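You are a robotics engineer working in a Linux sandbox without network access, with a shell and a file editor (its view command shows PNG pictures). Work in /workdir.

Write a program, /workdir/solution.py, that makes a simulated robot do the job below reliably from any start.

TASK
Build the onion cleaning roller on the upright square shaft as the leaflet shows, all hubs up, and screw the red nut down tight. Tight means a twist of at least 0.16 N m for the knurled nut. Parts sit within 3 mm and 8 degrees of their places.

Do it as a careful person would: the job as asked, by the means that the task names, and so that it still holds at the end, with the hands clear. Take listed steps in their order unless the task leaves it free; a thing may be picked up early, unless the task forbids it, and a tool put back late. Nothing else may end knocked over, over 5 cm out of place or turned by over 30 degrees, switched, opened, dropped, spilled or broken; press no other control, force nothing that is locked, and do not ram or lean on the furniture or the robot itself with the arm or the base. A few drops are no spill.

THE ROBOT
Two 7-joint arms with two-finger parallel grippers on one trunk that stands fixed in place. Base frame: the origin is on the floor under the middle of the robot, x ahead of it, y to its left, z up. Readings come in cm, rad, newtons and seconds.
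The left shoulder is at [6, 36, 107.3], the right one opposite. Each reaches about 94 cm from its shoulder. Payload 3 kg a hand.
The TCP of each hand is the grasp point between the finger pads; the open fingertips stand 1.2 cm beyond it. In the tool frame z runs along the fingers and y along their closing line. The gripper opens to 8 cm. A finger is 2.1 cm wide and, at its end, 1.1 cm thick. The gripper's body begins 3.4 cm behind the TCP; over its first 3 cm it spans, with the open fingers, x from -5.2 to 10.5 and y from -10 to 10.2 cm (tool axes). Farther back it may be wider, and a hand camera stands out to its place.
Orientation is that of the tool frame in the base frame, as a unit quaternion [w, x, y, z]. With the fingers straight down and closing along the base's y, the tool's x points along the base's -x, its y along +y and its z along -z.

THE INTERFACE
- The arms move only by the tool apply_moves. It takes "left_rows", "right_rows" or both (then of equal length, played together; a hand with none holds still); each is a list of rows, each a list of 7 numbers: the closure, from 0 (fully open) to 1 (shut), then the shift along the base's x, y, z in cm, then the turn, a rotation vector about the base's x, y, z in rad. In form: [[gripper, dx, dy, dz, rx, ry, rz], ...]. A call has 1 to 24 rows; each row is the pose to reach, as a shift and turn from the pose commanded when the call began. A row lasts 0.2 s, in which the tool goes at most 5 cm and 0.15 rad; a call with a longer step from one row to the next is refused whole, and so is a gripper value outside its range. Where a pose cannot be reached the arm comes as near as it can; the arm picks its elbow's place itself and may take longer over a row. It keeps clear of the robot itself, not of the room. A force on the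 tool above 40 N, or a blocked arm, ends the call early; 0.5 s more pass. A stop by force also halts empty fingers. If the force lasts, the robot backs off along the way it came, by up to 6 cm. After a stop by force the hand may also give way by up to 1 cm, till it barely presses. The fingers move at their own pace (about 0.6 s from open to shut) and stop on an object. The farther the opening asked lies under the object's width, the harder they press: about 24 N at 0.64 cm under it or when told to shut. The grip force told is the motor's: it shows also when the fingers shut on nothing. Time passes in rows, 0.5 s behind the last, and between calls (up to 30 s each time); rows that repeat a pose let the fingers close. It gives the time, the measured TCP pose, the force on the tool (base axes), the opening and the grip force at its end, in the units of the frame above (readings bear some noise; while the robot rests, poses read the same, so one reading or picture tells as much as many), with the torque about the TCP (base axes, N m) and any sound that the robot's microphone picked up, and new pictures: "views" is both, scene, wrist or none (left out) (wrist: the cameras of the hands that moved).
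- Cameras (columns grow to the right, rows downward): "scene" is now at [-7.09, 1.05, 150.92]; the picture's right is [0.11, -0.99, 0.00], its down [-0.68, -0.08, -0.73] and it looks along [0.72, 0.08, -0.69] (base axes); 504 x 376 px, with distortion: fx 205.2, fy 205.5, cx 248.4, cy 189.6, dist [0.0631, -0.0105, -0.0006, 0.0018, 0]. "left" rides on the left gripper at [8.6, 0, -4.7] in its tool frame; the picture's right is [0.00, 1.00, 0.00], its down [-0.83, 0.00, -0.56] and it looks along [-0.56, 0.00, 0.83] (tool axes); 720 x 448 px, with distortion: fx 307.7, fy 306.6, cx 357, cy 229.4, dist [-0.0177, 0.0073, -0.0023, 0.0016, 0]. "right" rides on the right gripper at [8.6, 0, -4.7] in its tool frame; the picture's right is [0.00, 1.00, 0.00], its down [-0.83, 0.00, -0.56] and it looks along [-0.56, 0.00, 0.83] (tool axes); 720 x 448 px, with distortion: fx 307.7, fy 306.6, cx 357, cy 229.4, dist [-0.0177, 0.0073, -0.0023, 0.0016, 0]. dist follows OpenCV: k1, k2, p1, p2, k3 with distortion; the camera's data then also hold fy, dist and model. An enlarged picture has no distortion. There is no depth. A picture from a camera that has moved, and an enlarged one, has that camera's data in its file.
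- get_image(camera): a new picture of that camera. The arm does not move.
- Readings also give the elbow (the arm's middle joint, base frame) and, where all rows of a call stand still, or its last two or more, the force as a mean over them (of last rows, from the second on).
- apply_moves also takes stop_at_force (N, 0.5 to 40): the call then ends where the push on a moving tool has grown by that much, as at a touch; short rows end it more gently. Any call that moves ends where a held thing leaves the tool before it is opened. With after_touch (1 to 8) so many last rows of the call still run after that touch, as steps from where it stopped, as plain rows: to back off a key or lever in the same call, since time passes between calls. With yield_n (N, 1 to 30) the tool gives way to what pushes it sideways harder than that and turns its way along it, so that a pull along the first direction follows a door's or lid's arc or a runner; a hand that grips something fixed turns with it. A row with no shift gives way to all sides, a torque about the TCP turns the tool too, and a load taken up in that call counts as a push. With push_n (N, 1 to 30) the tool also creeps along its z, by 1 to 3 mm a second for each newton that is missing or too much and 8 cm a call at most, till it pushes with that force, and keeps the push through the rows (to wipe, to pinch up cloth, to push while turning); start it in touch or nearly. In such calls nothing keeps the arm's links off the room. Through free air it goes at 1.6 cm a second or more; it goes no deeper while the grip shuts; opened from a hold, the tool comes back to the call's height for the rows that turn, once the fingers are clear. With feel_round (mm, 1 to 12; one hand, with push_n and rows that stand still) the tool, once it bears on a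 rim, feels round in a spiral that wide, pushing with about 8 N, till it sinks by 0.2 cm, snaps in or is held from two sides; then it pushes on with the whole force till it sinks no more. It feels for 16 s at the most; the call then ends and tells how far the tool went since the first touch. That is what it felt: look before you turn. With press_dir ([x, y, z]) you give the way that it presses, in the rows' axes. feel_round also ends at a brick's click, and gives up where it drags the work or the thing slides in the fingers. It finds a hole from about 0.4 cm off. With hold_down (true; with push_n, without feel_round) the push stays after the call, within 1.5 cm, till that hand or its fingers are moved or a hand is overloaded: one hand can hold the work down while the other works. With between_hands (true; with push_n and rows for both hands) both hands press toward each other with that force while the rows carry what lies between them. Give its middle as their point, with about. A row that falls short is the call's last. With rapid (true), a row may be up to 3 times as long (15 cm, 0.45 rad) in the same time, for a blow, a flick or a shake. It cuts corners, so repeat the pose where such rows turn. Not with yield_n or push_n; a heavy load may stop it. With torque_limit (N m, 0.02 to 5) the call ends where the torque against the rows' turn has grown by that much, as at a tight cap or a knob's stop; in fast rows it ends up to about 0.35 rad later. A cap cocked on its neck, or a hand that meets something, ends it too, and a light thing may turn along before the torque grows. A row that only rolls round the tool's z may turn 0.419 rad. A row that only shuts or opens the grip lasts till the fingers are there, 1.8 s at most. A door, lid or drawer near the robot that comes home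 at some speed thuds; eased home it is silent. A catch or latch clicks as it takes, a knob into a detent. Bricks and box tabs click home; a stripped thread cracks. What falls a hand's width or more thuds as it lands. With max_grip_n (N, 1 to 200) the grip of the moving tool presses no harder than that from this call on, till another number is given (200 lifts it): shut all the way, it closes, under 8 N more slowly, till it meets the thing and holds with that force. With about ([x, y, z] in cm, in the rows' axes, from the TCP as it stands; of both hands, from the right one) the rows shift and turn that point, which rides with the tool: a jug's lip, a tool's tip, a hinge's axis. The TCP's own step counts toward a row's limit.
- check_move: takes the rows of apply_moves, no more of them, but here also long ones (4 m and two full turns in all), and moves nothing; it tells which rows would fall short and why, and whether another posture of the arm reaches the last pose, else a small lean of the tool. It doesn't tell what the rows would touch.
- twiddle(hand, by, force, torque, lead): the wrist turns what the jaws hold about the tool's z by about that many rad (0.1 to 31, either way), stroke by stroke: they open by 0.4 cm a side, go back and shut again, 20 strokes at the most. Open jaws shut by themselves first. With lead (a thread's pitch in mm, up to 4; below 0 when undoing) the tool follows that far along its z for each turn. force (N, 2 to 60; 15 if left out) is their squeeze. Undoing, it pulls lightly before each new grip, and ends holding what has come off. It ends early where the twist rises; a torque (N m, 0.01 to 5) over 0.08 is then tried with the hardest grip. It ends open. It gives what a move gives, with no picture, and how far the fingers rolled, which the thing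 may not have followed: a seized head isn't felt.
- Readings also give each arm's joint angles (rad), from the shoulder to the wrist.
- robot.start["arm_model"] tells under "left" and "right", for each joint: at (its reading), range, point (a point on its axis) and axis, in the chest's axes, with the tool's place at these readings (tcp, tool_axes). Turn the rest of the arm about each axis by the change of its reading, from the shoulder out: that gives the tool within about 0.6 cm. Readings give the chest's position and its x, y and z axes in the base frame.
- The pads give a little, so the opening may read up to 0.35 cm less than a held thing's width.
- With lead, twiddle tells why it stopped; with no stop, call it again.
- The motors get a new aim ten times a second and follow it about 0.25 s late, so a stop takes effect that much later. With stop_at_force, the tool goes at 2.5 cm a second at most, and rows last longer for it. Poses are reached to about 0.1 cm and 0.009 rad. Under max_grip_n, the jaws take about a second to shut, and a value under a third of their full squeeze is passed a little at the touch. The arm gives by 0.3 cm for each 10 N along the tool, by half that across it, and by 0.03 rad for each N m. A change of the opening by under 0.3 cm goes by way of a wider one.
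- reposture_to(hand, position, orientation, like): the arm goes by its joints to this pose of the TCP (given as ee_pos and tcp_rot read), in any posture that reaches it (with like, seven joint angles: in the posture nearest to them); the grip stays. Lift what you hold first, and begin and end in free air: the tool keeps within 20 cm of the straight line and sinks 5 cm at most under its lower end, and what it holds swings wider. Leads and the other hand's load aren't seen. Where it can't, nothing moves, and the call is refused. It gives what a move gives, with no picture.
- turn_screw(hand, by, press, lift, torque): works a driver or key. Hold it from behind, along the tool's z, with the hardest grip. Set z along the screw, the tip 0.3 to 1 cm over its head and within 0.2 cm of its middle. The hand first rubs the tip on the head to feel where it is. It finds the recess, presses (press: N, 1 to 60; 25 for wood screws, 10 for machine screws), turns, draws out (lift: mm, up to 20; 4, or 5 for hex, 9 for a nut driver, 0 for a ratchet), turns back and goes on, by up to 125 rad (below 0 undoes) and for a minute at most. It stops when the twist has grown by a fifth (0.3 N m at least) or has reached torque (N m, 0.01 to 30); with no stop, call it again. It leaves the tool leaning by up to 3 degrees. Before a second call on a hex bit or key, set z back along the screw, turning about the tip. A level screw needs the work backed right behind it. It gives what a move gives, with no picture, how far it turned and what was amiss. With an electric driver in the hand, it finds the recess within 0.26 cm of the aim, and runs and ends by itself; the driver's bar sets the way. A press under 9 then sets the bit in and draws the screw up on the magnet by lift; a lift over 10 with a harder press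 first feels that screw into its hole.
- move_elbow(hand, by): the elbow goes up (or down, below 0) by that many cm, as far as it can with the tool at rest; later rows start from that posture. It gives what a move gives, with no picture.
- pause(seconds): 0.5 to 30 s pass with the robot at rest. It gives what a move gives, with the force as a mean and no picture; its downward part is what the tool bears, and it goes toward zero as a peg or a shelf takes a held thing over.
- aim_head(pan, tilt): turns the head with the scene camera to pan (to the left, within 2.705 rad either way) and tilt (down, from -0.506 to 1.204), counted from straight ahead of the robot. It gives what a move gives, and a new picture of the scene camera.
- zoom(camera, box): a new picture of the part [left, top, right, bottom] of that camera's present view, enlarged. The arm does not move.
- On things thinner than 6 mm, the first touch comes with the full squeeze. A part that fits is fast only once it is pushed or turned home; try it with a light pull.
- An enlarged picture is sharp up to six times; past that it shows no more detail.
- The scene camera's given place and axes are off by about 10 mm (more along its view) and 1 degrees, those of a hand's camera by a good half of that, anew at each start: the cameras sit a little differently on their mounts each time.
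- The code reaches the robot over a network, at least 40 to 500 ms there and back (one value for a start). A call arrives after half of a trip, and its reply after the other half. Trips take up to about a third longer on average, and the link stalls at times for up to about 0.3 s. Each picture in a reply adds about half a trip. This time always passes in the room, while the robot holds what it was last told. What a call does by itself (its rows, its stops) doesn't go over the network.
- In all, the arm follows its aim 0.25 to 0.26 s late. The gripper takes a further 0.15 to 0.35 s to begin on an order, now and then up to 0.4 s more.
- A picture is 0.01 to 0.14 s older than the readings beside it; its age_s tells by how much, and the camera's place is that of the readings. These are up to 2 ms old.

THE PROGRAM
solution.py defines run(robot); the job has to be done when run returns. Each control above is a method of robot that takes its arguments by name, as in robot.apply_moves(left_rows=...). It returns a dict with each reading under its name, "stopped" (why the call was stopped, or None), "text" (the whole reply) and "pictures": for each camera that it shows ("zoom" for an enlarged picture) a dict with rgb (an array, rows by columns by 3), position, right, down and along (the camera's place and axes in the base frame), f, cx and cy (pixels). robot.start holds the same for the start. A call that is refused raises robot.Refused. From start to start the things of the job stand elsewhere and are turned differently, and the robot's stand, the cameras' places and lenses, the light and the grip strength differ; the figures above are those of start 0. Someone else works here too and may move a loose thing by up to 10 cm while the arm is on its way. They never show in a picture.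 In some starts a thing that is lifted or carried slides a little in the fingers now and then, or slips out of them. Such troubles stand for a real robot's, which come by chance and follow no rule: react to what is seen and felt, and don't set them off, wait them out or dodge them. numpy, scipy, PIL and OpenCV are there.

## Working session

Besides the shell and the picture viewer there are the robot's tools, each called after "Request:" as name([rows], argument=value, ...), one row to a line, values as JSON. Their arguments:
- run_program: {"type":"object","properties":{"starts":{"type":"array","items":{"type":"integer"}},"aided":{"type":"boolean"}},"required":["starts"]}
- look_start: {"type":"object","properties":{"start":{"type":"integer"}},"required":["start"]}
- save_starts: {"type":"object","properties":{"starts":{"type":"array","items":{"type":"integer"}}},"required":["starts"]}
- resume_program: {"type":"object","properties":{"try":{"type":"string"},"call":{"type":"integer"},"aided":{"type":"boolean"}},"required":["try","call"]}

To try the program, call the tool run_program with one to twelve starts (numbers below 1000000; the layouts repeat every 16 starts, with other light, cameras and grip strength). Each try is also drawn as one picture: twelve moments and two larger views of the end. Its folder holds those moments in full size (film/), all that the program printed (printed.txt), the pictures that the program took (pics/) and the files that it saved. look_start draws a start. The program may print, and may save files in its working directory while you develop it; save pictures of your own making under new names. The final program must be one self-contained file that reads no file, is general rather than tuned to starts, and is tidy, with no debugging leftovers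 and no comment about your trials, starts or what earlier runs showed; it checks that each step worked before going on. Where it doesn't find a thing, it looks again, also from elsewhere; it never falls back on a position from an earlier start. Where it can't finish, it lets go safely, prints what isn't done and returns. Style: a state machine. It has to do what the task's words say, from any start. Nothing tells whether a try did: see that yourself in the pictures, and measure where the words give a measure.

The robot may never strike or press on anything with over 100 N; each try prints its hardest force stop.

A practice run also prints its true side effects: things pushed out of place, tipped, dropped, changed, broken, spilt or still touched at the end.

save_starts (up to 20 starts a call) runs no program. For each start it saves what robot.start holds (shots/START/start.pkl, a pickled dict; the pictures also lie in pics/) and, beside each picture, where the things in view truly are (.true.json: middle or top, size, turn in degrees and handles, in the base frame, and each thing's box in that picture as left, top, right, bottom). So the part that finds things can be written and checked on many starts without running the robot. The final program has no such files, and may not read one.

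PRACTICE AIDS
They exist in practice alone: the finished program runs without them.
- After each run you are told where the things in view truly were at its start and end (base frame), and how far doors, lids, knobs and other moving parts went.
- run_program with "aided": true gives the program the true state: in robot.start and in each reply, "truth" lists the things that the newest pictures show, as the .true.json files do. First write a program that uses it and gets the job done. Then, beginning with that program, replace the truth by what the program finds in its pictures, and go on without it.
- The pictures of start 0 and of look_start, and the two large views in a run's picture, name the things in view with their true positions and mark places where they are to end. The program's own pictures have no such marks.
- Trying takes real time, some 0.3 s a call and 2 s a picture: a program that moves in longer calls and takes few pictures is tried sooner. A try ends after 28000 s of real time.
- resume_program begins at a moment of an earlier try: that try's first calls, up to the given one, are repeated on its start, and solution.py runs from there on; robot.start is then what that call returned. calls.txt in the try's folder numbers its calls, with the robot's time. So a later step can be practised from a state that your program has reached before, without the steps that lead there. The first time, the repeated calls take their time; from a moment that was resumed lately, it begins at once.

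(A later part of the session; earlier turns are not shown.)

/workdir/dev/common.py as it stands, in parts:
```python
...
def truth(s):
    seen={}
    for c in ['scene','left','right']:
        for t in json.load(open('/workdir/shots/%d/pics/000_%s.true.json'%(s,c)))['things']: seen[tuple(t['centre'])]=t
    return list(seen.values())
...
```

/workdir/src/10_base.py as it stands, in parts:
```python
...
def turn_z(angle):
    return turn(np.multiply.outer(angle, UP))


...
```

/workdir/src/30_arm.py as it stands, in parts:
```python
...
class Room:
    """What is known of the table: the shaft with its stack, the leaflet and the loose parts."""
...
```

```bash
cd /workdir; cat src/20_parts.py src/50_hand.py
```

```text
# ----------------------------------------------------------------------------- finding parts

@dataclass(eq=False)
class Part:
    """A loose part; place is the middle of its underside."""
    kind: Kind
    place: np.ndarray
    score: float = 0.0
    axes: np.ndarray = None


def colour_maps(tint):
    """How much each point has each colour of the kit, from its log colours against the table's."""
    bright, yellow = tint.mean(-1), yellowness(tint)
    red = tint[..., 0] - tint[..., 1]
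    plain = ramp(np.abs(yellow), 0.3, 0.15) * ramp(np.abs(red), 0.22, 0.12)
    return {
        "blue": ramp(-yellow, 0.25, 0.5),
        "yellow": ramp(yellow, 0.3, 0.55) * ramp(red / np.maximum(yellow, 0.1), 0.9, 0.6),
        "red": ramp(red, 0.15, 0.35) * ramp(red / np.maximum(yellow, 0.1), 0.7, 1.1),
        "dark": ramp(-bright, 0.3, 0.55) * ramp(np.abs(yellow), 0.4, 0.25) * ramp(red, 0.3, 0.2),
        "pale": plain * ramp(bright, -0.55, -0.35),
    }


def table_colour(view, centre):
    """The table's log colour round a point, or the picture's own where that is out of view."""
    points = level_grid(centre, 13, 0.5)
    colours = view.sample(points)[view.shows(points) & (np.abs(points - centre).max(-1) > 6.2)]
    if len(colours) < 40:
        colours = view.log[::4, ::4].reshape(-1, 3)
    return np.median(colours[colours.mean(1) >= np.percentile(colours.mean(1), 40)], 0)


def part_scores(tint, shown, step):
    """For each kind, a map of how well a part with its middle at each point fits the colours."""
    bright = tint.mean(-1)
    dim = np.where(shown, -bright, np.median(-bright[shown]) if shown.any() else 0)
    shade = cv2.medianBlur(np.uint8(np.clip(dim, 0, 0.35) * 500), int(13 / step) | 1) / np.float32(500)
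    maps = {name: value * shown for name, value in colour_maps(tint + shade[..., None]).items()}

    def mean(name, inner, outer):
        return ring_mean(maps[name], inner, outer, step)

    def alone(radius):
        return ramp(mean("pale", radius + 0.7, radius + 1.4), 0.3, 0.6)

    def star(colour):
        arms = mean(colour, 2.9, 3.7)
        return ((mean(colour, 1.1, 2.3) - mean(colour, 4.6, 5.4) - mean(colour, 0, 0.4) / 8)
                * ramp(arms, 0.12, 0.25) * ramp(arms, 0.95, 0.8) * alone(4.1))

    sectors = []
    for angle in np.arange(12) * np.pi / 6:
        def shifted(radius):
            warp = np.array([[1, 0, radius * np.cos(angle) / step],
                             [0, 1, radius * np.sin(angle) / step]])
            return cv2.warpAffine(bright, warp, bright.shape[::-1])
        sectors.append(shifted(1.25) - (shifted(0.6) + shifted(2.0)) / 2)
    white_ring = np.sort(sectors, 0)[1:7].mean(0)
    return {
        BLUE: star("blue"),
        YELLOW: star("yellow"),
        PULLEY: (mean("yellow", 1.2, 2.4) - 2.5 * mean("yellow", 3.1, 3.9)) * alone(2.6),
        FLANGE: (mean("dark", 0, 3.0) - mean("dark", 3.3, 4.0)) * alone(2.9),
        NUT: (mean("red", 0.55, 1.3) - 2 * mean("red", 1.9, 2.6)) * alone(1.6),
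        BEARING: 1.2 * (mean("red", 1.35, 1.7) - 1.5 * mean("red", 0, 1.0)
                        - mean("red", 2.3, 3.0)) * alone(2.1),
        SPACER: (white_ring / (np.abs(white_ring) + 0.06) * alone(1.5)
                 * ramp(mean("pale", 1.05, 1.45), 0.6, 0.9)),
    }


def find_parts(view, room, centre, half, opening):
    """The loose parts that a picture shows on the table within half of centre."""
    step = 0.15
    grid = level_grid(np.r_[centre[:2], room.table + 1.2], half + 6, step)
    tint = view.sample(grid) - table_colour(view, room.inward(centre, 5))
    shown = (view.shows(grid) & ~room.hidden(view.place, grid)
             & (view.sample(grid, np.uint8(view.fingers(opening))) == 0))
    found = []
    for kind, score in part_scores(tint, shown, step).items():
        while score.max() > 0.62:
            spot = grid[peak(score)]
            place = spot + (spot - view.place) * (1.2 - kind.waist) / (view.place[2] - spot[2])
            if np.abs(place - centre)[:2].max() < half:
                found.append(Part(kind, np.r_[place[:2], room.table], score.max()))
            score = score * (np.linalg.norm(grid - spot, axis=-1) > 1.6 * kind.radius)
    return distinct(found)


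def distinct(parts, older=()):
    """The best of each group of sightings that would overlap; older ones give way to all others."""
    kept = []
    for part in [*sorted(parts, key=lambda part: -part.score), *older]:
        if all(np.linalg.norm(part.place - other.place) > 0.6 * (part.kind.radius + other.kind.radius)
               for other in kept):
            kept.append(part)
    return kept


def colour_share(view, room, kind, place):
    """How much of the near side of its top face has the part's colour, were it at this place."""
    toward = view.place - place
    angles = np.arctan2(toward[1], toward[0]) + np.linspace(-1.6, 1.6, 21)
    ring = place + np.c_[kind.face * np.cos(angles), kind.face * np.sin(angles), kind.height + 0 * angles]
    tint = view.sample(ring[None]) - table_colour(view, room.foot)
    return colour_maps(tint)[kind.colour].mean()


# ----------------------------------------------------------------------------- measuring parts

STAR_ARM = np.array([(0.92, -1.76), (1.68, -2.15), (2.61, -2.40), (3.46, -2.27), (3.65, -2.07),
                     (3.61, -1.85), (2.77, -1.60), (2.22, -1.30), (1.80, -0.91)])


def edge(corners, height, face, hole=False, spacing=0.22):
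    """Rows of point, tangent, face normal and wall normal along an anticlockwise level outline."""
    rows = []
    for start, end in zip(corners[:-1], corners[1:]):
        length = np.linalg.norm(end - start)
        along = (end - start) / length
        wall = np.zeros(2) if hole else np.array([along[1], -along[0]])
        count = max(1, round(length / spacing))
        for share in (np.arange(count) + 0.5) / count:
            rows.append([np.r_[start + share * (end - start), height], np.r_[along, 0],
                         face * UP, np.r_[wall, 0]])
    return rows


def circle(radius, height, face, hole=False):
    angles = np.linspace(0, 2 * np.pi, 41)
    return edge(radius * np.c_[np.cos(angles), np.sin(angles)], height, face, hole, spacing=9)


def square_hole(height):
    corners = CORNERS[[0, 1, 2, 3, 0], :2] * 0.765
    return edge(corners, height, 1, True, 0.11) + edge(corners, 0, -1, True, 0.11)


def star_edges():
    rows = square_hole(1.8) + circle(1.575, 1.8, 1)
    for angle in np.arange(8) * np.pi / 4:
        arm = STAR_ARM @ turn_z(angle)[:2, :2].T
        rows += edge(arm, 0.8, 1, spacing=0.5) + edge(arm, 0, -1, spacing=0.5)
    return rows


OUTLINES = {kind: np.array(rows, np.float32) for kind, rows in {
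    BEARING: (circle(2.02, 1.2, 1) + circle(2.04, 0, -1) + circle(1.75, 1.2, 1, True)
              + circle(1.26, 1.2, 1, True) + circle(1.04, 1.2, 1, True)),
    FLANGE: square_hole(1.3) + circle(1.5, 1.3, 1) + circle(2.88, 0.33, 1) + circle(2.87, 0, -1),
    BLUE: star_edges(),
    YELLOW: star_edges(),
    SPACER: circle(1.46, 1.1, 1) + circle(1.45, 0, -1) + circle(1.04, 1.1, 1, True),
    PULLEY: square_hole(1.6) + circle(2.56, 1.6, 1) + circle(2.55, 0, -1),
    NUT: circle(1.49, 1.6, 1) + circle(1.48, 0.5, -1) + circle(0.42, 1.6, 1, True),
}.items()}


def edge_map(view, blur, hidden):
    """The picture's edge tensor at a blur in pixels, scaled to steps of log colour."""
    smooth = cv2.GaussianBlur(view.log, (0, 0), blur)
    scale = np.hypot(blur, 1.2) * 2.5 / 8
    across, down = (cv2.Sobel(smooth, -1, *order) * scale for order in ((1, 0), (0, 1)))
    tensor = np.stack([(across * across - down * down).mean(-1), (2 * across * down).mean(-1)], -1)
    return (tensor * (~hidden)[..., None]).astype(np.float32)


def edge_scores(view, tensor, kind, places, axes):
    """How well the outline lies on the picture's edges, for many poses of a part."""
    eye = np.einsum("nji,nj->ni", axes, view.place - places).astype(np.float32)
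    point, tangent, face, wall = np.moveaxis(OUTLINES[kind], 1, 0)
    visible = np.zeros((len(places), len(point)), bool)
    for normal in (face, wall):
        visible |= eye @ normal.T > np.sum(point * normal, -1) + 0.1
    to_world = np.swapaxes(axes, 1, 2)
    pixel = view.project(point @ to_world + places[:, None])
    along = view.project((point + 0.02 * tangent) @ to_world + places[:, None]) - pixel
    along /= np.linalg.norm(along, axis=-1, keepdims=True) + 1e-9
    value = cv2.remap(tensor, pixel.astype(np.float32), None, cv2.INTER_LINEAR)
    step = np.sqrt(np.maximum(value[..., 0] * (along[..., 1] ** 2 - along[..., 0] ** 2)
                              - value[..., 1] * 2 * along[..., 0] * along[..., 1], 0))
    return np.sum(step / (step + 0.12) * visible, 1) / np.maximum(visible.sum(1), 1)


def fit_part(view, kind, place, axes, spread, frame=np.eye(3), hidden=None):
    """Finds a part's pose near a guess by laying its outline on the picture's edges.

    spread bounds the shifts along the frame's axes, the tilts about its x and y and the spin
    about the part's own axis. Returns the middle of its underside, its axes and the score.
    """
    random = np.random.default_rng(0)
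    spread = np.asarray(spread, float) * np.r_[np.ones(5), kind.square]
    hidden = np.zeros(view.log.shape[:2], bool) if hidden is None else hidden
    pixels_per_cm = view.focal[0] / np.linalg.norm(view.place - place)
    middle = place + axes[:, 2] * kind.height / 2

    def poses(guesses):
        turned = turn(guesses[:, 3:5] @ frame[:, :2].T) @ axes @ turn_z(guesses[:, 5])
        return middle + guesses[:, :3] @ frame.T - turned[:, :, 2] * kind.height / 2, turned

    guesses = random.uniform(-1, 1, (4000, 6)) * spread
    for blur in (0.1, 0.08, 0.06, 0.045, 0.035, 0.028, 0.022, 0.018, 0.015, 0.015, 0.015, 0.015):
        tensor = edge_map(view, max(blur * pixels_per_cm, 0.7), hidden)
        scores = edge_scores(view, tensor, kind, *poses(guesses))
        best = guesses[np.argsort(-scores)[:40]]
        pick = random.integers(0, 40, (3, 500))
        jitter = random.normal(0, blur, (500, 6)) * [0.5, 0.5, 0.5, 0.25, 0.25, 0.3]
        stride = (best[pick[1]] - best[pick[2]]) * random.uniform(0, 0.7, (500, 1))
        guesses = np.r_[best, best[pick[0] // 2] + stride + jitter]
        guesses[:, :5] = np.clip(guesses[:, :5], -spread[:5], spread[:5])
        guesses[:, 5] *= kind.square
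    places, turned = poses(best[:1])
    return places[0], turned[0], scores.max()
# ----------------------------------------------------------------------------- one hand

class Hand:
    """Moves one hand and takes its pictures."""

    def __init__(self, robot, name):
        self.robot, self.name = robot, name
        self.arm = Arm(robot.start, name)
        self.mount = np.zeros(6)
        self.shaft = None       # the shaft's foot and yaw as this hand's camera measured them
        self.closure = 0.0
        self.pose = np.zeros(6)     # as commanded
        self.read(robot.start)
        self.reset()

    def read(self, reply):
        w, x, y, z = reply[f"{self.name}_tcp_rot"]
        self.measured = pose_of(reply[f"{self.name}_ee_pos"], Rotation.from_quat([x, y, z, w]).as_matrix())
        self.measured[3] = self.pose[3] + wrap(self.measured[3] - self.pose[3])
        self.joints = np.array(reply[f"{self.name}_joint angles"], float)
        self.opening = reply[f"{self.name}_gripper_width"]

    def reset(self):
        """Takes the measured pose for the commanded one."""
        self.pose, self.readings = self.measured, 1

    def imagined(self, pose, joints):
        """This hand as it would stand at a pose, in a posture near the given one."""
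        hand = copy(self)
        for _ in range(3):
            joints = self.arm.toward(joints[None], pose[None])[0]
        hand.pose, hand.joints = pose, joints
        return hand

    def yaws(self, step):
        """Yaws that span the range of the wrist's last joint."""
        sense = np.sign(self.arm.forward(self.joints[None])[3][0, 6, 2])
        middle = round(sense * (self.arm.limits[6].mean() - self.joints[6]) / step)
        return self.pose[3] + step * (middle + np.arange(-round(3.6 / step), round(3.6 / step) + 1))

    def play(self, poses, **options):
        """Plays poses as rows; tells whether the last one was reached."""
        poses, start = np.array(poses), self.pose
        turns = rotation_vector(tool_axes(poses) @ tool_axes(start).T)
        rows = np.c_[np.full(len(poses), self.closure), poses[:, :3] - start[:3], turns]
        reply = self.robot.apply_moves(**{f"{self.name}_rows": rows.tolist()}, **options)
        self.pose = poses[-1]
        self.read(reply)
        reached = not reply["stopped"] and apart(self.measured, self.pose) < 0.8
        if reached:     # the mean of the arm's small errors corrects what is taken to be commanded
            self.readings = min(self.readings + 1, 8)
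            self.pose = self.pose + (self.measured - self.pose) / self.readings
        else:
            self.reset()
        if "row's line" in (reply["stopped"] or ""):
            line = poses[-1] - start
            self.pose = start + line * ((self.measured - start)[:3] @ line[:3]) / (line[:3] @ line[:3])
        return reached

    def follow(self, waypoints, stride=4.0, **options):
        """Goes through the waypoints in straight legs; tells whether it got to the last one."""
        left = [pose for pose, before in zip(waypoints, [self.pose, *waypoints])
                if apart(pose, before) > 0.05]
        while left:
            poses = []
            while left and len(poses) < 20:
                steps = leg(poses[-1] if poses else self.pose, left[0], stride, 0.135)
                if len(poses) + len(steps) <= 20:
                    steps.append(left.pop(0))
                poses = (poses + steps)[:20]
            poses += poses[-1:] * (0 if left or options else 2)     # lets the arm come to rest
            if not self.play(poses, **options):
                return False
        return True

    def unwind(self):
        """Brings the elbow back over the arm, with the tool staying where it is."""
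        x, y, z, w = Rotation.from_matrix(tool_axes(self.pose)).as_quat()
        with suppress(self.robot.Refused):
            self.read(self.robot.reposture_to(hand=self.name, position=self.pose[:3].tolist(),
                                              orientation=[w, x, y, z], like=PLAIN_POSTURE))
            self.reset()

    def aim_fingers(self, opening):
        """Sets the opening for the moves that follow."""
        self.closure = float(np.clip(1 - opening / OPENING, 0, 1))

    def set_fingers(self, opening):
        self.aim_fingers(opening)
        return self.play([self.pose])

    def look(self):
        return View(self.robot.get_image(camera=self.name)["pictures"][self.name], self.mount)

    def look_close(self, point, span):
        """An enlarged picture that shows span cm, top to bottom, round a point."""
        lens = self.robot.start["pictures"][self.name]
        size = np.array(np.shape(lens["rgb"])[1::-1])
        local = ((point - self.measured[:3]) @ tool_axes(self.measured) - CAMERA_PLACE) @ CAMERA_AXES
        local = (local - self.mount[:3]) @ turn(self.mount[3:])
        half = np.clip(span / 2 * lens["f"] / local[2], 38, size[1] / 2 - 2) * np.array([1.6, 1])
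        middle = np.clip(local[:2] / local[2] * lens["f"] + [lens["cx"], lens["cy"]], half, size - half)
        box = np.r_[middle - half, middle + half].tolist()
        return View(self.robot.zoom(camera=self.name, box=box)["pictures"]["zoom"], self.mount)
```

```bash
cd /workdir; cat src/30_arm.py; cat dev/mock.py; cat dev/debug.py; cat dev/sum.sh; ls dev; nproc
```

```text
# ----------------------------------------------------------------------------- the room and the arms

def box_distance(points, half):
    """Distance from points, given in a box's own frame, to the box."""
    beyond = np.abs(points) - half
    return np.linalg.norm(np.maximum(beyond, 0), axis=-1) + np.minimum(beyond.max(-1), 0)


def post_distance(points, foot, radius, height):
    """Distance from points to an upright cylinder."""
    local = points - foot
    return box_distance(np.stack([np.hypot(local[..., 0], local[..., 1]), local[..., 2]], -1),
                        np.array([radius, height]))


class Room:
    """What is known of the table: the shaft with its stack, the leaflet and the loose parts."""

    def __init__(self, foot, board):
        self.foot = foot
        self.yaw = 0.0
        self.board = board
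        self.stack = SEAT
        self.stack_radius = 2.9
        self.parts = []

    @property
    def table(self):
        return self.foot[2]

    @property
    def back(self):
        """The level direction from the table's front to its back."""
        return np.array([np.cos(self.board[3]), np.sin(self.board[3]), 0])

    @property
    def middle(self):
        return self.foot + 8 * self.back

    def inward(self, point, by):
        """A point moved toward the table's middle."""
        offset = self.middle - point
        return point + offset * by / max(np.linalg.norm(offset), by)

    def on_shaft(self, height):
        return self.foot + UP * height

    def board_frame(self):
        origin = board_points(self.board, 0.0, 0.0)
        across, up = (board_points(self.board, *unit) - origin for unit in np.eye(2))
        return origin + up * BOARD_LENGTH / 2, np.c_[across, up, np.cross(across, up)]

    def fixture_distance(self, points):
        """Distance from points to the shaft and what is on it."""
        return np.minimum(post_distance(points, self.foot, 1.0, STUD_TOP),
                          post_distance(points, self.foot, self.stack_radius, self.stack))

    def board_distance(self, points):
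        """Distance from points to the leaflet, and to the wall taken to stand close behind it."""
        middle, axes = self.board_frame()
        half = np.array([BOARD_WIDTH / 2, BOARD_LENGTH / 2, 0.3])
        behind = (points - self.board[:3]) @ self.back
        return np.minimum(box_distance((points - middle) @ axes + [0, 0, 0.3], half), 23 - behind)

    def clutter_distance(self, points, but=None):
        """Distance from points to the base plate and the loose parts."""
        distance = box_distance((points - self.foot) @ turn_z(self.yaw),
                                np.array([PLATE_HALF, PLATE_HALF, SCREW_TOP]))
        for part in self.parts:
            if part is not but:
                distance = np.minimum(distance, post_distance(points, part.place, part.kind.radius,
                                                              part.kind.height))
        return distance

    def is_free(self, places, part):
        """Whether the part could lie at all these places, with room round it and no nearer an edge."""
        spans = np.abs((np.r_[[part.place], places] - self.middle) @ turn_z(self.board[3]))[:, :2]
        places = places + UP * 0.5
        distance = np.minimum(self.clutter_distance(places, part), self.board_distance(places))
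        return distance.min() > part.kind.radius + 0.5 and np.all(spans <= np.maximum(spans[0], (15, 30)))

    def hidden(self, eye, points):
        """Which points near the table lie on the base plate, or behind the leaflet or the stack."""
        covered = np.abs((points - self.foot) @ turn_z(self.yaw))[..., :2].max(-1) < 2.5
        middle, axes = self.board_frame()
        start, end = (eye - middle) @ axes, (points - middle) @ axes
        share = start[2] / np.where(start[2] == end[..., 2], 1e-9, start[2] - end[..., 2])
        crossing = start[:2] + share[..., None] * (end[..., :2] - start[:2])
        covered |= ((share > 0) & (share < 1.03)
                    & np.all(np.abs(crossing) < [BOARD_WIDTH / 2, BOARD_LENGTH / 2 + 0.5], -1))
        for height in np.arange(SEAT, min(STUD_TOP + 0.5, eye[2] - self.table - 1), 0.7):
            share = (self.table + height - eye[2]) / (points[..., 2:] - eye[2])
            crossing = eye + share * (points - eye) - self.foot
            radius = self.stack_radius + 0.3 if height < self.stack else 1.0
            covered |= np.hypot(crossing[..., 0], crossing[..., 1]) < radius
        return covered


# Balls (x, y, z, radius) that cover the hand, in the tool frame.
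HAND_BALLS = np.array(
    [(0, y, z, 2.2) for y in np.linspace(-8.3, 8.3, 9) for z in (-5.2, -7.8, -10.4)]
    + [(-4, y, z, 1.9) for y in (-1, 1) for z in (-4.8, -7)]
    + [(9, 0, -5.6, 2.3), (6, 0, -7.2, 1.2), (4, 0, -8.2, 1.2), (0, 0, -13, 5), (0, 6, -12.5, 3.2),
       (0, -6, -12.5, 3.2), (0, 0, -19.7, 6), (0, 0, -23.7, 6)], float)
# Balls (along the wrist's axis, along the forearm, radius) that cover the forearm, from the wrist.
FOREARM_BALLS = np.array([(0, 0, 6), (4, 0, 6), (8.5, 0, 6), (9.5, -5, 4.8), (9, -8, 4.8),
                          (8.5, -11, 4.8), (8, -14, 5), (5, -18, 5.6), (0, -22, 6.3), (0, -28, 6.3)], float)


def finger_balls(opening):
    """Balls that cover both fingers."""
    one = [(x, 0.55, z, 0.55) for x in (-0.6, 0, 0.6) for z in (0.65, -0.2)]
    one += [(0, 1.0, -1.3, 1.2), (0, 1.5, -2.6, 1.4)]
    return np.array([(x, side * (y + opening / 2), z, r) for x, y, z, r in one for side in (-1, 1)])


def part_balls(kind, place, axes):
    """Balls that cover a part with this pose."""
    angles = np.arange(8) * np.pi / 4
    ring = np.c_[np.cos(angles), np.sin(angles), 0 * angles] * (kind.radius - 0.9)
    return np.c_[place + (ring + UP * kind.height / 2) @ axes.T, np.full(8, 1.0)]


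class Arm:
    """One arm's kinematics, for many postures at a time."""

    def __init__(self, start, hand):
        model = start["arm_model"][hand]
        chest, origin = np.array(start["chest axes"]).T, np.array(start["chest position"])
        self.inward = 1.0 if hand == "right" else -1.0
        self.zero, self.limits = np.array(model["at"]), np.array(model["range"])
        self.points = np.array(model["point"]) @ chest.T + origin
        self.axes = np.array(model["axis"]) @ chest.T
        self.axes /= np.linalg.norm(self.axes, axis=1, keepdims=True)
        self.tcp = chest @ model["tcp"] + origin
        self.tool = Rotation.from_matrix(chest @ np.array(model["tool_axes"]).T).as_matrix()
        self.shoulder = self.points[1]

    def forward(self, joints):
        """The TCP, the tool's axes, and each joint's point and axis."""
        turns = turn(self.axes * (joints - self.zero)[..., None])
        rotation, shift = np.tile(np.eye(3), (len(joints), 1, 1)), np.zeros((len(joints), 3))
        points, axes = [], []
        for index, (point, axis) in enumerate(zip(self.points, self.axes)):
            points.append(rotation @ point + shift)
            axes.append(rotation @ axis)
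            rotation = rotation @ turns[:, index]
            shift = points[-1] - rotation @ point
        return rotation @ self.tcp + shift, rotation @ self.tool, np.stack(points, 1), np.stack(axes, 1)

    def toward(self, joints, poses):
        """The least joint motion toward poses, as the arm itself moves."""
        tcp, tool, points, axes = self.forward(joints)
        jacobian = np.concatenate([np.cross(axes, tcp[:, None] - points) / 100, axes], -1)
        error = np.c_[(poses[:, :3] - tcp) / 100,
                      rotation_vector(tool_axes(poses) @ np.swapaxes(tool, 1, 2))]
        normal = np.swapaxes(jacobian, 1, 2) @ jacobian + 1e-5 * np.eye(6)
        change = (jacobian @ np.linalg.solve(normal, error[..., None]))[..., 0]
        return joints + change / np.maximum(np.abs(change).max(1, keepdims=True) / 0.4, 1)

    def balls(self, joints, in_hand):
        """Centres and radii of the balls that cover the arm; in_hand come first."""
        tcp, tool, points, axes = self.forward(joints)
        hand = np.r_[in_hand, HAND_BALLS]
        forearm = points[:, 4] - points[:, 3]
        along = axes[:, 4] * np.sign(np.sum(axes[:, 4] * forearm, -1, keepdims=True))
        centres = [tcp[:, None] + hand[:, :3] @ np.swapaxes(tool, 1, 2),
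                   points[:, 4, None] + FOREARM_BALLS[:, :1] * self.inward * axes[:, 5, None]
                   + FOREARM_BALLS[:, 1:2] * along[:, None],
                   points[:, 3, None] + np.array([[-6], [0], [6]]) * axes[:, 3, None]]
        return np.concatenate(centres, 1), np.r_[hand[:, 3], FOREARM_BALLS[:, 2], 6.5, 6.5, 6.5]

    def slack(self, joints, poses):
        """How far the postures are from the joints' ends and from a stretched arm, in rad."""
        tcp = self.forward(joints)[0]
        ends = np.minimum(joints - self.limits[:, 0], self.limits[:, 1] - joints).min(1)
        reached = np.linalg.norm(tcp - poses[:, :3], axis=1) < 0.8
        return np.where(reached, np.minimum(ends - 0.12, joints[:, 3] - 0.62), -1.0)
"""Kinematic dry run of the state machine: mock.py [jitter seed] layouts"""
from common import *
L=pickle.load(open('/workdir/dev/layouts.pkl','rb'))
class R: pass
def dry(s,seed=0,step=None,x=0,y=0):
    r=R(); r.start=start(s); job=Job(r); P,B=L[s]; P=P.copy(); P[2]=74; B=B.copy(); B[2]=74
    rng=np.random.default_rng(seed*100+s)
    room=job.room=Room(P,B); room.yaw=rng.uniform(-.1,.1) if seed else 0
    true=[Part(KN[t['name']],np.r_[t['centre'][:2],74.],1,turn_z(np.radians(t['yaw']))) for t in truth(s)]
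    if seed:
        room.parts=true
        for p in true:
            p.axes=turn_z(rng.uniform(0,7))
            for _ in range(20):
                q=p.place+np.r_[rng.uniform(-4,4,2),0]
                if room.is_free(q[None],p) and np.linalg.norm(q-P)>10: p.place=q; break
    worst=[9,9]; out=[]
    for h in job.hands:
        h.shaft=P,room.yaw
        def play(poses,h=h,**o):
            for p in poses:
                J=h.joints[None]
                for _ in range(2): J=h.arm.toward(J,p[None])
                h.joints=J[0]; c,rad=h.arm.balls(J,finger_balls(h.opening))
                b=(room.board_distance(c)-rad).min(); sl=h.arm.slack(J,p[None])[0]
                if os.environ.get('V') and (b<-0.05 or sl<-.11): print(job._s,job.step,h.name,p,J[0],h.arm.forward(J)[0][0])
                if b<-0.05 or sl<-.11: out.append('!%s:%s(b%.1f s%.2f)'%(job._s,h.name[0],b,sl)) if not out or not out[-1].startswith('!') else 0
                worst[0]=min(worst[0],b); worst[1]=min(worst[1],sl)
            if 'push_n' in o and job._s=='drag': job._t.place=job._t.place+(poses[-1]-h.pose)[:3]; out.append('by%s'%(poses[-1]-h.pose)[:2].round(1))
            h.pose=h.measured=np.array(poses[-1]); h.opening=OPENING*(1-h.closure)
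            if h.closure==1: h.opening=2*job.kind.grip_radius-.1
            return True
        def unwind(h=h):
            h.joints=h.imagined(h.pose,np.array(PLAIN_POSTURE)).joints; out.append('U')
        h.unwind=unwind; h.play=play; h.look=lambda:None
    def inspect(part,view):
        t=min(true,key=lambda t:np.linalg.norm(t.place-part.place)+9*(t.kind is not part.kind)); job._t=t
        n=Part(t.kind,t.place.copy(),1,t.axes); room.parts=distinct([n],[p for p in room.parts if p is not part]); return n
    job.inspect=inspect; job.measure_held=lambda:None
    def survey():
        deep, wide = ((0, 21), (-10, 27), (10, 29))[(job.tries[State.SURVEY] - 1) % 3]
        for side in (-1,0,1):
            spot=room.middle + deep * room.back + side * wide * np.cross(room.back, UP)
            job.use(job.by_distance(spot)[0]); job.look_down_at(spot,42)
        room.parts=[Part(t.kind,t.place.copy(),1) for t in true]; return State.APPROACH
    job.survey=survey
    def fos():
        true.remove(job._t); return Part(job.kind,room.on_shaft(job.seat),axes=np.eye(3))
    job.find_on_shaft=fos
    def tighten(): job.fitted=True; job.let_go(); return State.CHECK
    job.tighten=tighten
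    for st in State:
        n=st.name.lower()
        if hasattr(job,n):
            def g(f=getattr(job,n),n=n):
                job._s=n
                if n in('drag','set_down') or n=='survey' and job.step: out.append('%s%d%s'%(n.upper(),job.step,str(job.to_drag[0][0].place[:2].round())+job.to_drag[0][1].name[0] if n=='drag' else ''))
                if os.environ.get('V') and n in('approach','carry','drag'): print(n,job.step,job.hand.name,job.hand.pose,job.hand.joints)
                if n=='approach' and job.tries[State.APPROACH]>1: out.append('A%d'%job.step)
                if n=='grip' and job.contact[5]>.35: out.append('%d:%s%.2f'%(job.step,job.part.place[:2].round(),job.contact[5]))
                return f()
            setattr(job,n,g)
    t0=time.time(); job._s='start'; job.use(job.by_distance(P)[0])
    if step is not None:
        for k in STEPS[:step]: true.remove(min((t for t in true if t.kind is k),key=lambda t:np.linalg.norm(t.place-P)))
        t=min((t for t in true if t.kind is STEPS[step]),key=lambda t:np.linalg.norm(t.place-P)); t.place=np.r_[x,y,74.]
        true[:]=[u for u in true if u is t or np.linalg.norm(u.place-t.place)>u.kind.radius+t.kind.radius and u.kind is not t.kind]
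        job.step=step; room.stack=job.seat; room.stack_radius=max([2.9]+[k.radius for k in STEPS[:step]]); out.append('%d@%d,%d'%(step,x,y))
        def check(): return State.DONE
        job.check=check
    try: job.run(State.SURVEY); res='ok'
    except Stuck as e: res='**STUCK %d %s**'%(job.step,e)
    print(s,seed,res,round(time.time()-t0),np.array(worst),' '.join(out),flush=True)
if __name__=='__main__':
    for a in sys.argv[1:]:
        dry(*map(int,a.split(':')))


# ---- DEBUG ----
import pickle as _pk, time as _time, traceback as _tb
np.set_printoptions(legacy="1.25", precision=2, suppress=True, linewidth=200)
_LOG = []; _TXT = open('log.txt', 'w'); _N = [0]; _T = [0.0]; _JOB = [None]; _TRUTH = [None]
def _say(*a):
    print('%4d %6.1f' % (_N[0], _T[0]), *a, file=_TXT); _TXT.flush()
def _pack(view):
    p = dict(view.picture); p['png'] = cv2.imencode('.jpg', np.asarray(p.pop('rgb'), np.uint8), [1, 96])[1]; return p
_CMD = {}
def _meas(h, r):
    w, x, y, z = r[h + '_tcp_rot']; return np.array(r[h + '_ee_pos']), Rotation.from_quat([x, y, z, w]).as_matrix()
def _err(h, rows, r):
    p, R = _CMD[h]; m, M = _meas(h, r); row = np.array(rows[-1])
    if r['stopped'] and 'measured one' in r['stopped']: _CMD[h] = m, M
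    elif r['stopped'] and "row's line" in r['stopped']:
        d = row[1:4] / np.linalg.norm(row[1:4]); _CMD[h] = p + d * ((m - p) @ d), R
    else: _CMD[h] = p + row[1:4], turn(row[4:]) @ R
    p, R = _CMD[h]
    return np.r_[m - p, np.degrees(rotation_vector(M @ R.T))]
class _Spy:
    def __init__(s, robot):
        for h in HANDS: _CMD[h] = _meas(h, robot.start)
        s.r = robot; s.start = robot.start; s.Refused = robot.Refused
    def __getattr__(s, name):
        def call(**kw):
            r = getattr(s.r, name)(**kw); _N[0] += 1; _T[0] = r.get('t', _T[0]) or _T[0]
            if r.get('truth'): _TRUTH[0] = r['truth']
            if name == 'apply_moves':
                h = 'left' if 'left_rows' in kw else 'right'
                _say('   move', h, len(kw[h + '_rows']), {k: v for k, v in kw.items() if 'rows' not in k}, r[h + '_ee_pos'], 'e', _err(h, kw[h + '_rows'], r), 'F', r[h + '_wrist_force'], 'w', r[h + '_gripper_width'], 'q', np.array(r[h + '_joint angles']), r['stopped'] or '', r.get('heard') or '')
            elif name not in ('zoom', 'get_image'):
                for h in HANDS:
                    if kw.get('hand') == h: _CMD[h] = _meas(h, r)
                _say('  ', name, kw, r['stopped'], ' | '.join(l for l in r['text'].split('\n') if not l.startswith(('left', 'right', 'chest', 'head', 'truth')))[:300])
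            return r
        return call
def _wrap(name):
    f = globals()[name]
    def g(*a, **k):
        t = _time.process_time(); r = f(*a, **k); job = _JOB[0]; dt = round(_time.process_time() - t, 1)
        e = dict(f=name, n=_N[0], step=job.step, state=job._state, truth=_TRUTH[0])
        if job.hand: e.update(hand=job.hand.name, mount=job.hand.mount.copy(), opening=job.hand.opening, foot=job.room.foot, yaw=job.room.yaw, board=job.room.board, stack=job.room.stack, stack_radius=job.room.stack_radius)
        if name == 'fit_part':
            e.update(pic=_pack(a[0]), kind=a[1].name, args=a[2:6], out=r); _LOG.append(e)
            _say('  fit', a[1].name, 'place', r[0], 'moved', r[0] - a[2], 'turn', np.degrees(rotation_vector(r[1] @ a[3].T)), 'score %.2f' % r[2], dt)
        elif name == 'find_parts':
            e.update(pic=_pack(a[0]), args=a[2:], out=[(p.kind.name, p.place, p.score) for p in r]); _LOG.append(e)
            _say('  parts', [(p.kind.name.split()[0], *p.place[:2].round(1).tolist(), round(float(p.score), 2)) for p in r], dt)
        elif name == 'colour_share':
            _say('  colour', r)
        elif name == 'find_screws':
            e.update(pic=_pack(a[0]), args=a[1:], out=r); _LOG.append(e); _say('  screws', len(r))
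        else: _say(' ', name, r, dt)
        return r
    globals()[name] = g
for _n in ('colour_share', 'fit_part', 'find_parts', 'find_screws', 'calibrate', 'find_board', 'find_plate'): _wrap(_n)
_CK = {}; _STOP = [99]
def _snap(job, name):
    r = job.room
    return _pk.dumps(dict(state=name, step=job.step, hand=job.hand.name, held=job.held,
        hands=[{k: v for k, v in h.__dict__.items() if k in ('mount', 'shaft', 'closure', 'pose')} for h in job.hands],
        room={k: v for k, v in r.__dict__.items() if k != 'parts'}, parts=[(p.kind.name, p.place, p.score) for p in r.parts],
        extra={k: v for k, v in job.__dict__.items() if isinstance(v, np.ndarray)}))
def _state(name):
    f = getattr(Job, name)
    def g(self, *a):
        if name in ('approach', 'survey', 'carry', 'set_nut', 'tighten', 'check', 'thread', 'grip'): _CK[_N[0]] = _snap(self, name)
        if self.step >= _STOP[0]: raise SystemExit
        _JOB[0] = self; self._state = name; _say(name.upper(), self.step, STEPS[min(self.step, 15)].name); return f(self, *a)
    setattr(Job, name, g)
for _s in State:
    if hasattr(Job, _s.name.lower()): _state(_s.name.lower())
_best = Rehearsal.best
def _b(self):
    r = _best(self); _say('   plan', len(self.alive), '/', len(self.costs), r and (round(self.least[self.alive[np.argmin((self.costs - self.least)[self.alive])]], 2), r[-1])); return r
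Rehearsal.best = _b
_run = run
def run(robot):
    t = _time.time()
    if 'arm_model' in robot.start:
        _pk.dump({**robot.start, 'pictures': {c: {**{k: v for k, v in p.items() if k != 'rgb'}, 'shape': p['rgb'].shape} for c, p in robot.start['pictures'].items()}}, open('first.pkl', 'wb'))
    try: _run(_Spy(robot))
    except SystemExit: pass
    except Exception: _tb.print_exc(); _say(_tb.format_exc())
    finally:
        _pk.dump(_LOG, open('log.pkl', 'wb')); _pk.dump(_CK, open('ck.pkl', 'wb')); print('calls', _N[0], 'sim', _T[0], 'real', round(_time.time() - t), 'cpu', round(_time.process_time()))
#!/bin/sh
# sum.sh RUN : condensed course of a try
for d in /workdir/runs/$1*; do
L=$d/log.txt; [ -f $L ] || continue
echo "== $d"
awk '/^ *[0-9]+ +[0-9.]+ [A-Z_]+ [0-9]/{s=substr($3,1,2); if($3=="SET_DOWN")s="SD"; if($3=="SET_NUT")s="SN"; a[$4]=a[$4] " " s; if(!($4 in t))t[$4]=$2} END{for(i=0;i<16;i++) if(a[i]!=" AP GR CA TH CH" && a[i]!="") printf "%d(%d):%s | ", i,t[i],a[i]; print ""}' $L
grep "stopped in\|Traceback\|Error" $L | grep -v "changed by as much\|it sank and bears" | sed 's/ e \[.*q \[[^]]*\]//' | cut -c1-230
grep "twiddle\|reposture" $L | sed 's/{.*}//' | cut -c1-110 | tr '\n' ';'; echo
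echo "touches: $(grep -c 'changed by as much' $L)"; cat $d/printed.txt | tail -3
done
a1.py
a2.py
a3.py
a4.py
a5.py
a6.py
a7.py
a8.py
a9.py
common.py
debug.py
e1.py
e2.py
e3.py
ed.py
geo.py
kin.py
layouts.pkl
lib.py
mock.py
resume.py
stop3.py
sum.sh
t1.py
t10.py
t11.py
t12.py
t13.py
t14.py
t15.py
t16.py
t17.py
t18.py
t19.py
t2.py
t20.py
t21.py
t22.py
t23.py
t24.py
t25.py
t26.py
t3.py
t30.py
t31.py
t32.py
t33.py
t34.py
t35.py
t4.py
t5.py
t6.py
t7.py
t8.py
t9.py
x1.py
2
```

```bash
cd /workdir/dev; cat common.py | head -40; cat > t36.py <<'E'
from common import *
L=pickle.load(open('/workdir/dev/layouts.pkl','rb'))
for s in range(16):
    P,B=L[s]; room=Room(np.r_[P[:2],74.],np.r_[B[:2],74,B[3]])
    pts=np.array([np.r_[t['centre'][:2],74.] for t in truth(s)])
    loc=(pts-room.middle)@turn_z(B[3])
    print(s,P[:2].round(1),B.round(2),'along',loc[:,0].min().round(1),loc[:,0].max().round(1),'side',loc[:,1].min().round(1),loc[:,1].max().round(1), 'board',((room.board[:3]-room.middle)@turn_z(B[3])).round(1))
s=14;P,B=L[s]; room=Room(np.r_[P[:2],74.],np.r_[B[:2],74,B[3]])
for t in truth(s): print(t['name'],np.round(t['centre'][:2],1),((np.r_[t['centre'][:2],74.]-room.middle)@turn_z(B[3])).round(1))
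print(((np.r_[83.5,-7.1,74.]-room.middle)@turn_z(B[3])).round(1))
E
python3 t36.py
```

```text
import sys, glob, pickle, json, time, types, os
import numpy as np, cv2
np.set_printoptions(precision=2, suppress=True, linewidth=170)
src=''.join(open(f).read()+'\n\n' for f in sorted(glob.glob('/workdir/src/*.py')))
S=types.ModuleType('S'); sys.modules['S']=S; exec(compile(src,'S','exec'),S.__dict__)
globals().update({k:v for k,v in S.__dict__.items() if not k.startswith('__')})
def start(s): return pickle.load(open('/workdir/shots/%d/start.pkl'%s,'rb'))
def truth(s):
    seen={}
    for c in ['scene','left','right']:
        for t in json.load(open('/workdir/shots/%d/pics/000_%s.true.json'%(s,c)))['things']: seen[tuple(t['centre'])]=t
    return list(seen.values())
KN={k.name:k for k in KINDS}
def rgb(log): return np.clip(np.exp(log)-10,0,255).astype('u1')
def sheet(ims,cols,out='/workdir/v/a.png'):
    h=max(i.shape[0] for i in ims); w=max(i.shape[1] for i in ims); rows=(len(ims)+cols-1)//cols
    M=np.zeros((rows*h,cols*w,3),np.uint8)
    for k,i in enumerate(ims): M[k//cols*h:k//cols*h+i.shape[0],k%cols*w:k%cols*w+i.shape[1]]=i
    cv2.imwrite(out,M[...,::-1])
def draw(view,kind,place,axes,hidden=None,col=(0,255,0)):
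    im=np.ascontiguousarray(view.picture['rgb']).copy()
    if im.mean()<90: im=np.clip(im*1.5,0,255).astype('u1')
    if hidden is not None: im[hidden]=im[hidden]//2+np.array([60,0,60],'u1')
    eye=axes.T@(view.place-place)
    point,tangent,face,wall=np.moveaxis(OUTLINES[kind],1,0)
    vis=np.zeros(len(point),bool)
    for n in (face,wall): vis|=n@eye>np.sum(point*n,-1)+0.1
    for u in view.project(point[vis]@axes.T+place): cv2.circle(im,(int(u[0]*16),int(u[1]*16)),20,col,-1,cv2.LINE_AA,4)
    return im
def log(run):
    d=glob.glob('/workdir/runs/%s*'%run)[0]
    return pickle.load(open(d+'/log.pkl','rb'))
def vw(e):
    p=dict(e['pic']); p['rgb']=cv2.imdecode(p.pop('png'),1); return View(p,e['mount'])
def tr(e,name,place):
    c=[t for t in e['truth'] or [] if t['name']==name]
    return min(c,key=lambda t:np.linalg.norm(np.array(t['centre'])-place)) if c else None
0 [67.5  4.5] [85.5   1.5  74.    0.03] along -16.2 15.2 side -33.0 30.1 board [ 9.9 -3.5  0. ]
1 [67.  4.] [86.5   2.5  74.    0.03] along -15.9 14.1 side -32.5 30.8 board [11.5 -2.   0. ]
2 [67.5  5. ] [88.    2.5  74.    0.08] along -19.1 15.9 side -33.0 26.4 board [12.2 -4.1  0. ]
3 [67.  5.] [89.    2.5  74.    6.26] along -16.5 17.4 side -32.6 28.1 board [14.1 -1.9  0. ]
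4 [68.5  3.5] [89.    1.   74.    0.08] along -20.0 14.9 side -32.3 31.2 board [12.2 -4.1  0. ]
5 [67.5  4. ] [87.5   4.   74.    0.05] along -18.6 14.0 side -33.3 29.8 board [12. -1.  0.]
6 [67.  4.] [88.  4. 74.  0.] along -15.6 13.8 side -33.6 30.9 board [13.  0.  0.]
7 [68.   4.5] [90.5   1.   74.    0.03] along -17.2 16.3 side -33.9 28.4 board [14.4 -4.1  0. ]
8 [67.5  4. ] [87.    3.   74.    6.26] along -15.2 17.9 side -31.7 27.6 board [11.5 -0.5  0. ]
9 [68.5  2.5] [88.5  5.  74.   0. ] along -16.7 15.1 side -32.1 31.8 board [12.   2.5  0. ]
10 [67.5  4. ] [88.    5.5  74.    6.23] along -14.9 14.5 side -32.2 30.8 board [12.4  2.6  0. ]
11 [67.   3.5] [89.5   3.   74.    0.05] along -17.0 19.3 side -32.4 30.6 board [14.4 -1.7  0. ]
12 [67.5  3.5] [87.    2.   74.    0.08] along -18.1 14.5 side -32.1 29.8 board [11.3 -3.   0. ]
13 [68.  4.] [86.    0.5  74.    0.08] along -20.2 16.7 side -32.7 28.4 board [ 9.7 -4.9  0. ]
14 [ 64.  -17.5] [ 65.5  -37.    74.     4.63] along -16.1 15.8 side -32.6 30.8 board [11.3  3.   0. ]
15 [67. 14.] [86.   14.   74.    0.05] along -17.8 16.7 side -33.0 28.6 board [11. -1.  0.]
ball bearing [ 62.8 -30.9] [ 5.5 -0.1  0. ]
end flange [ 54.2 -25.4] [ 0.6 -9.1  0. ]
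blue star [ 77.7 -13.8] [-12.8  13.4   0. ]
white spacer [ 54.5 -15.1] [-9.6 -9.7  0. ]
yellow star [ 90.2 -11.4] [-16.1  25.6   0. ]
white spacer [ 48.1 -10.7] [-13.5 -16.4   0. ]
blue star [ 91.9 -25.3] [-2.4 28.4  0. ]
white spacer [40.9 -8.5] [-15.2 -23.7   0. ]
yellow star [ 92.8 -43.6] [15.8 30.8  0. ]
white spacer [ 31.8 -10.9] [-12.1 -32.6   0. ]
blue star [ 80.9 -28.7] [ 1.8 17.7  0. ]
end flange [ 44.2 -27.2] [  3.2 -19.    0. ]
ball bearing [ 44.  -17.8] [ -6.1 -19.9   0. ]
white spacer [ 37.4 -17.7] [ -5.7 -26.5   0. ]
drive pulley [ 33.9 -38.4] [ 15.2 -28.4   0. ]
knurled nut [ 36.  -25.7] [  2.4 -27.3   0. ]
[-19.9  18.6   0. ]
```

```bash
cd /workdir/runs; for d in 017* 018* 019*; do echo -n "$d "; grep " calibrate " $d/log.txt | tail -1 | sed 's/.*array(\[\([^]]*\)\]), \([-0-9.e]*\), .*/\1 \2/' | tr '\n' ' '; grep find_board $d/log.txt | tail -1 | cut -c14-; done
```

```text
017_start15 67.46, 13.99, 75.22 -0.0006444514133319336  find_board [86.5  14.5  73.97  0.05] 1.1
017_start30  63.94, -17.5 ,  75.22 -0.000572222216597598  find_board [ 65.5  -37.25  73.97   4.63] 1.6
018_start11 67.5 ,  4.09, 75.26 0.001388089121739439  find_board [88.5   5.   74.01  0.04] 0.9
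018_start13 67.55,  3.98, 75.26 0.0008218380365742858  find_board [86.75  0.75 74.01  0.07] 1.3
018_start4 67.51,  4.03, 75.25 -0.0007084954386058336  find_board [88.5   1.5  74.    0.07] 1.0
018_start9 67.55,  3.93, 75.26 -0.0003752339664010587  find_board [89.5   5.25 74.01  6.27] 1.3
019_start10 67.51,  3.98, 75.28 0.002041483804854555  find_board [87.5   5.   74.03  6.22] 1.6
019_start12 67.53,  3.94, 75.24 0.0004317546784174234  find_board [86.5   1.75 73.99  0.08] 1.7
019_start16 67.45,  3.96, 75.25 -0.0015559336509674544  find_board [85.75  0.5  74.    0.01] 1.7
019_start17 67.46,  3.96, 75.23 0.0006408953149780554  find_board [86.75  2.5  73.98  6.28] 1.6
019_start18 67.45,  4.04, 75.27 0.0014481669034923103  find_board [87.5   2.75 74.02  0.07] 1.7
019_start21 67.52,  3.98, 75.23 -0.0009154346992211683  find_board [87.    3.75 73.98  0.03] 1.6
019_start24 67.5 ,  4.  , 75.26 -0.0005195477280605675  find_board [86.5   2.75 74.01  6.23] 1.5
019_start3 67.57,  4.08, 75.23 -0.00011893886704712367  find_board [89.5   1.   73.98  6.27] 1.7
019_start31 67.49, 13.91, 75.25 -0.0007181201578425486  find_board [86.5  14.   74.    0.05] 1.2
019_start46  63.99, -17.46,  75.28 -0.0005723046749321205  find_board [ 66.25 -37.25  74.03   4.63] 1.7
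019_start6 67.49,  4.03, 75.22 0.0010357504577194285  find_board [88.25  3.5  73.97  6.27] 1.7
019_start7 67.51,  4.01, 75.2  0.00021457784799119257  find_board [89.75  1.25 73.98  0.01] 1.6
```

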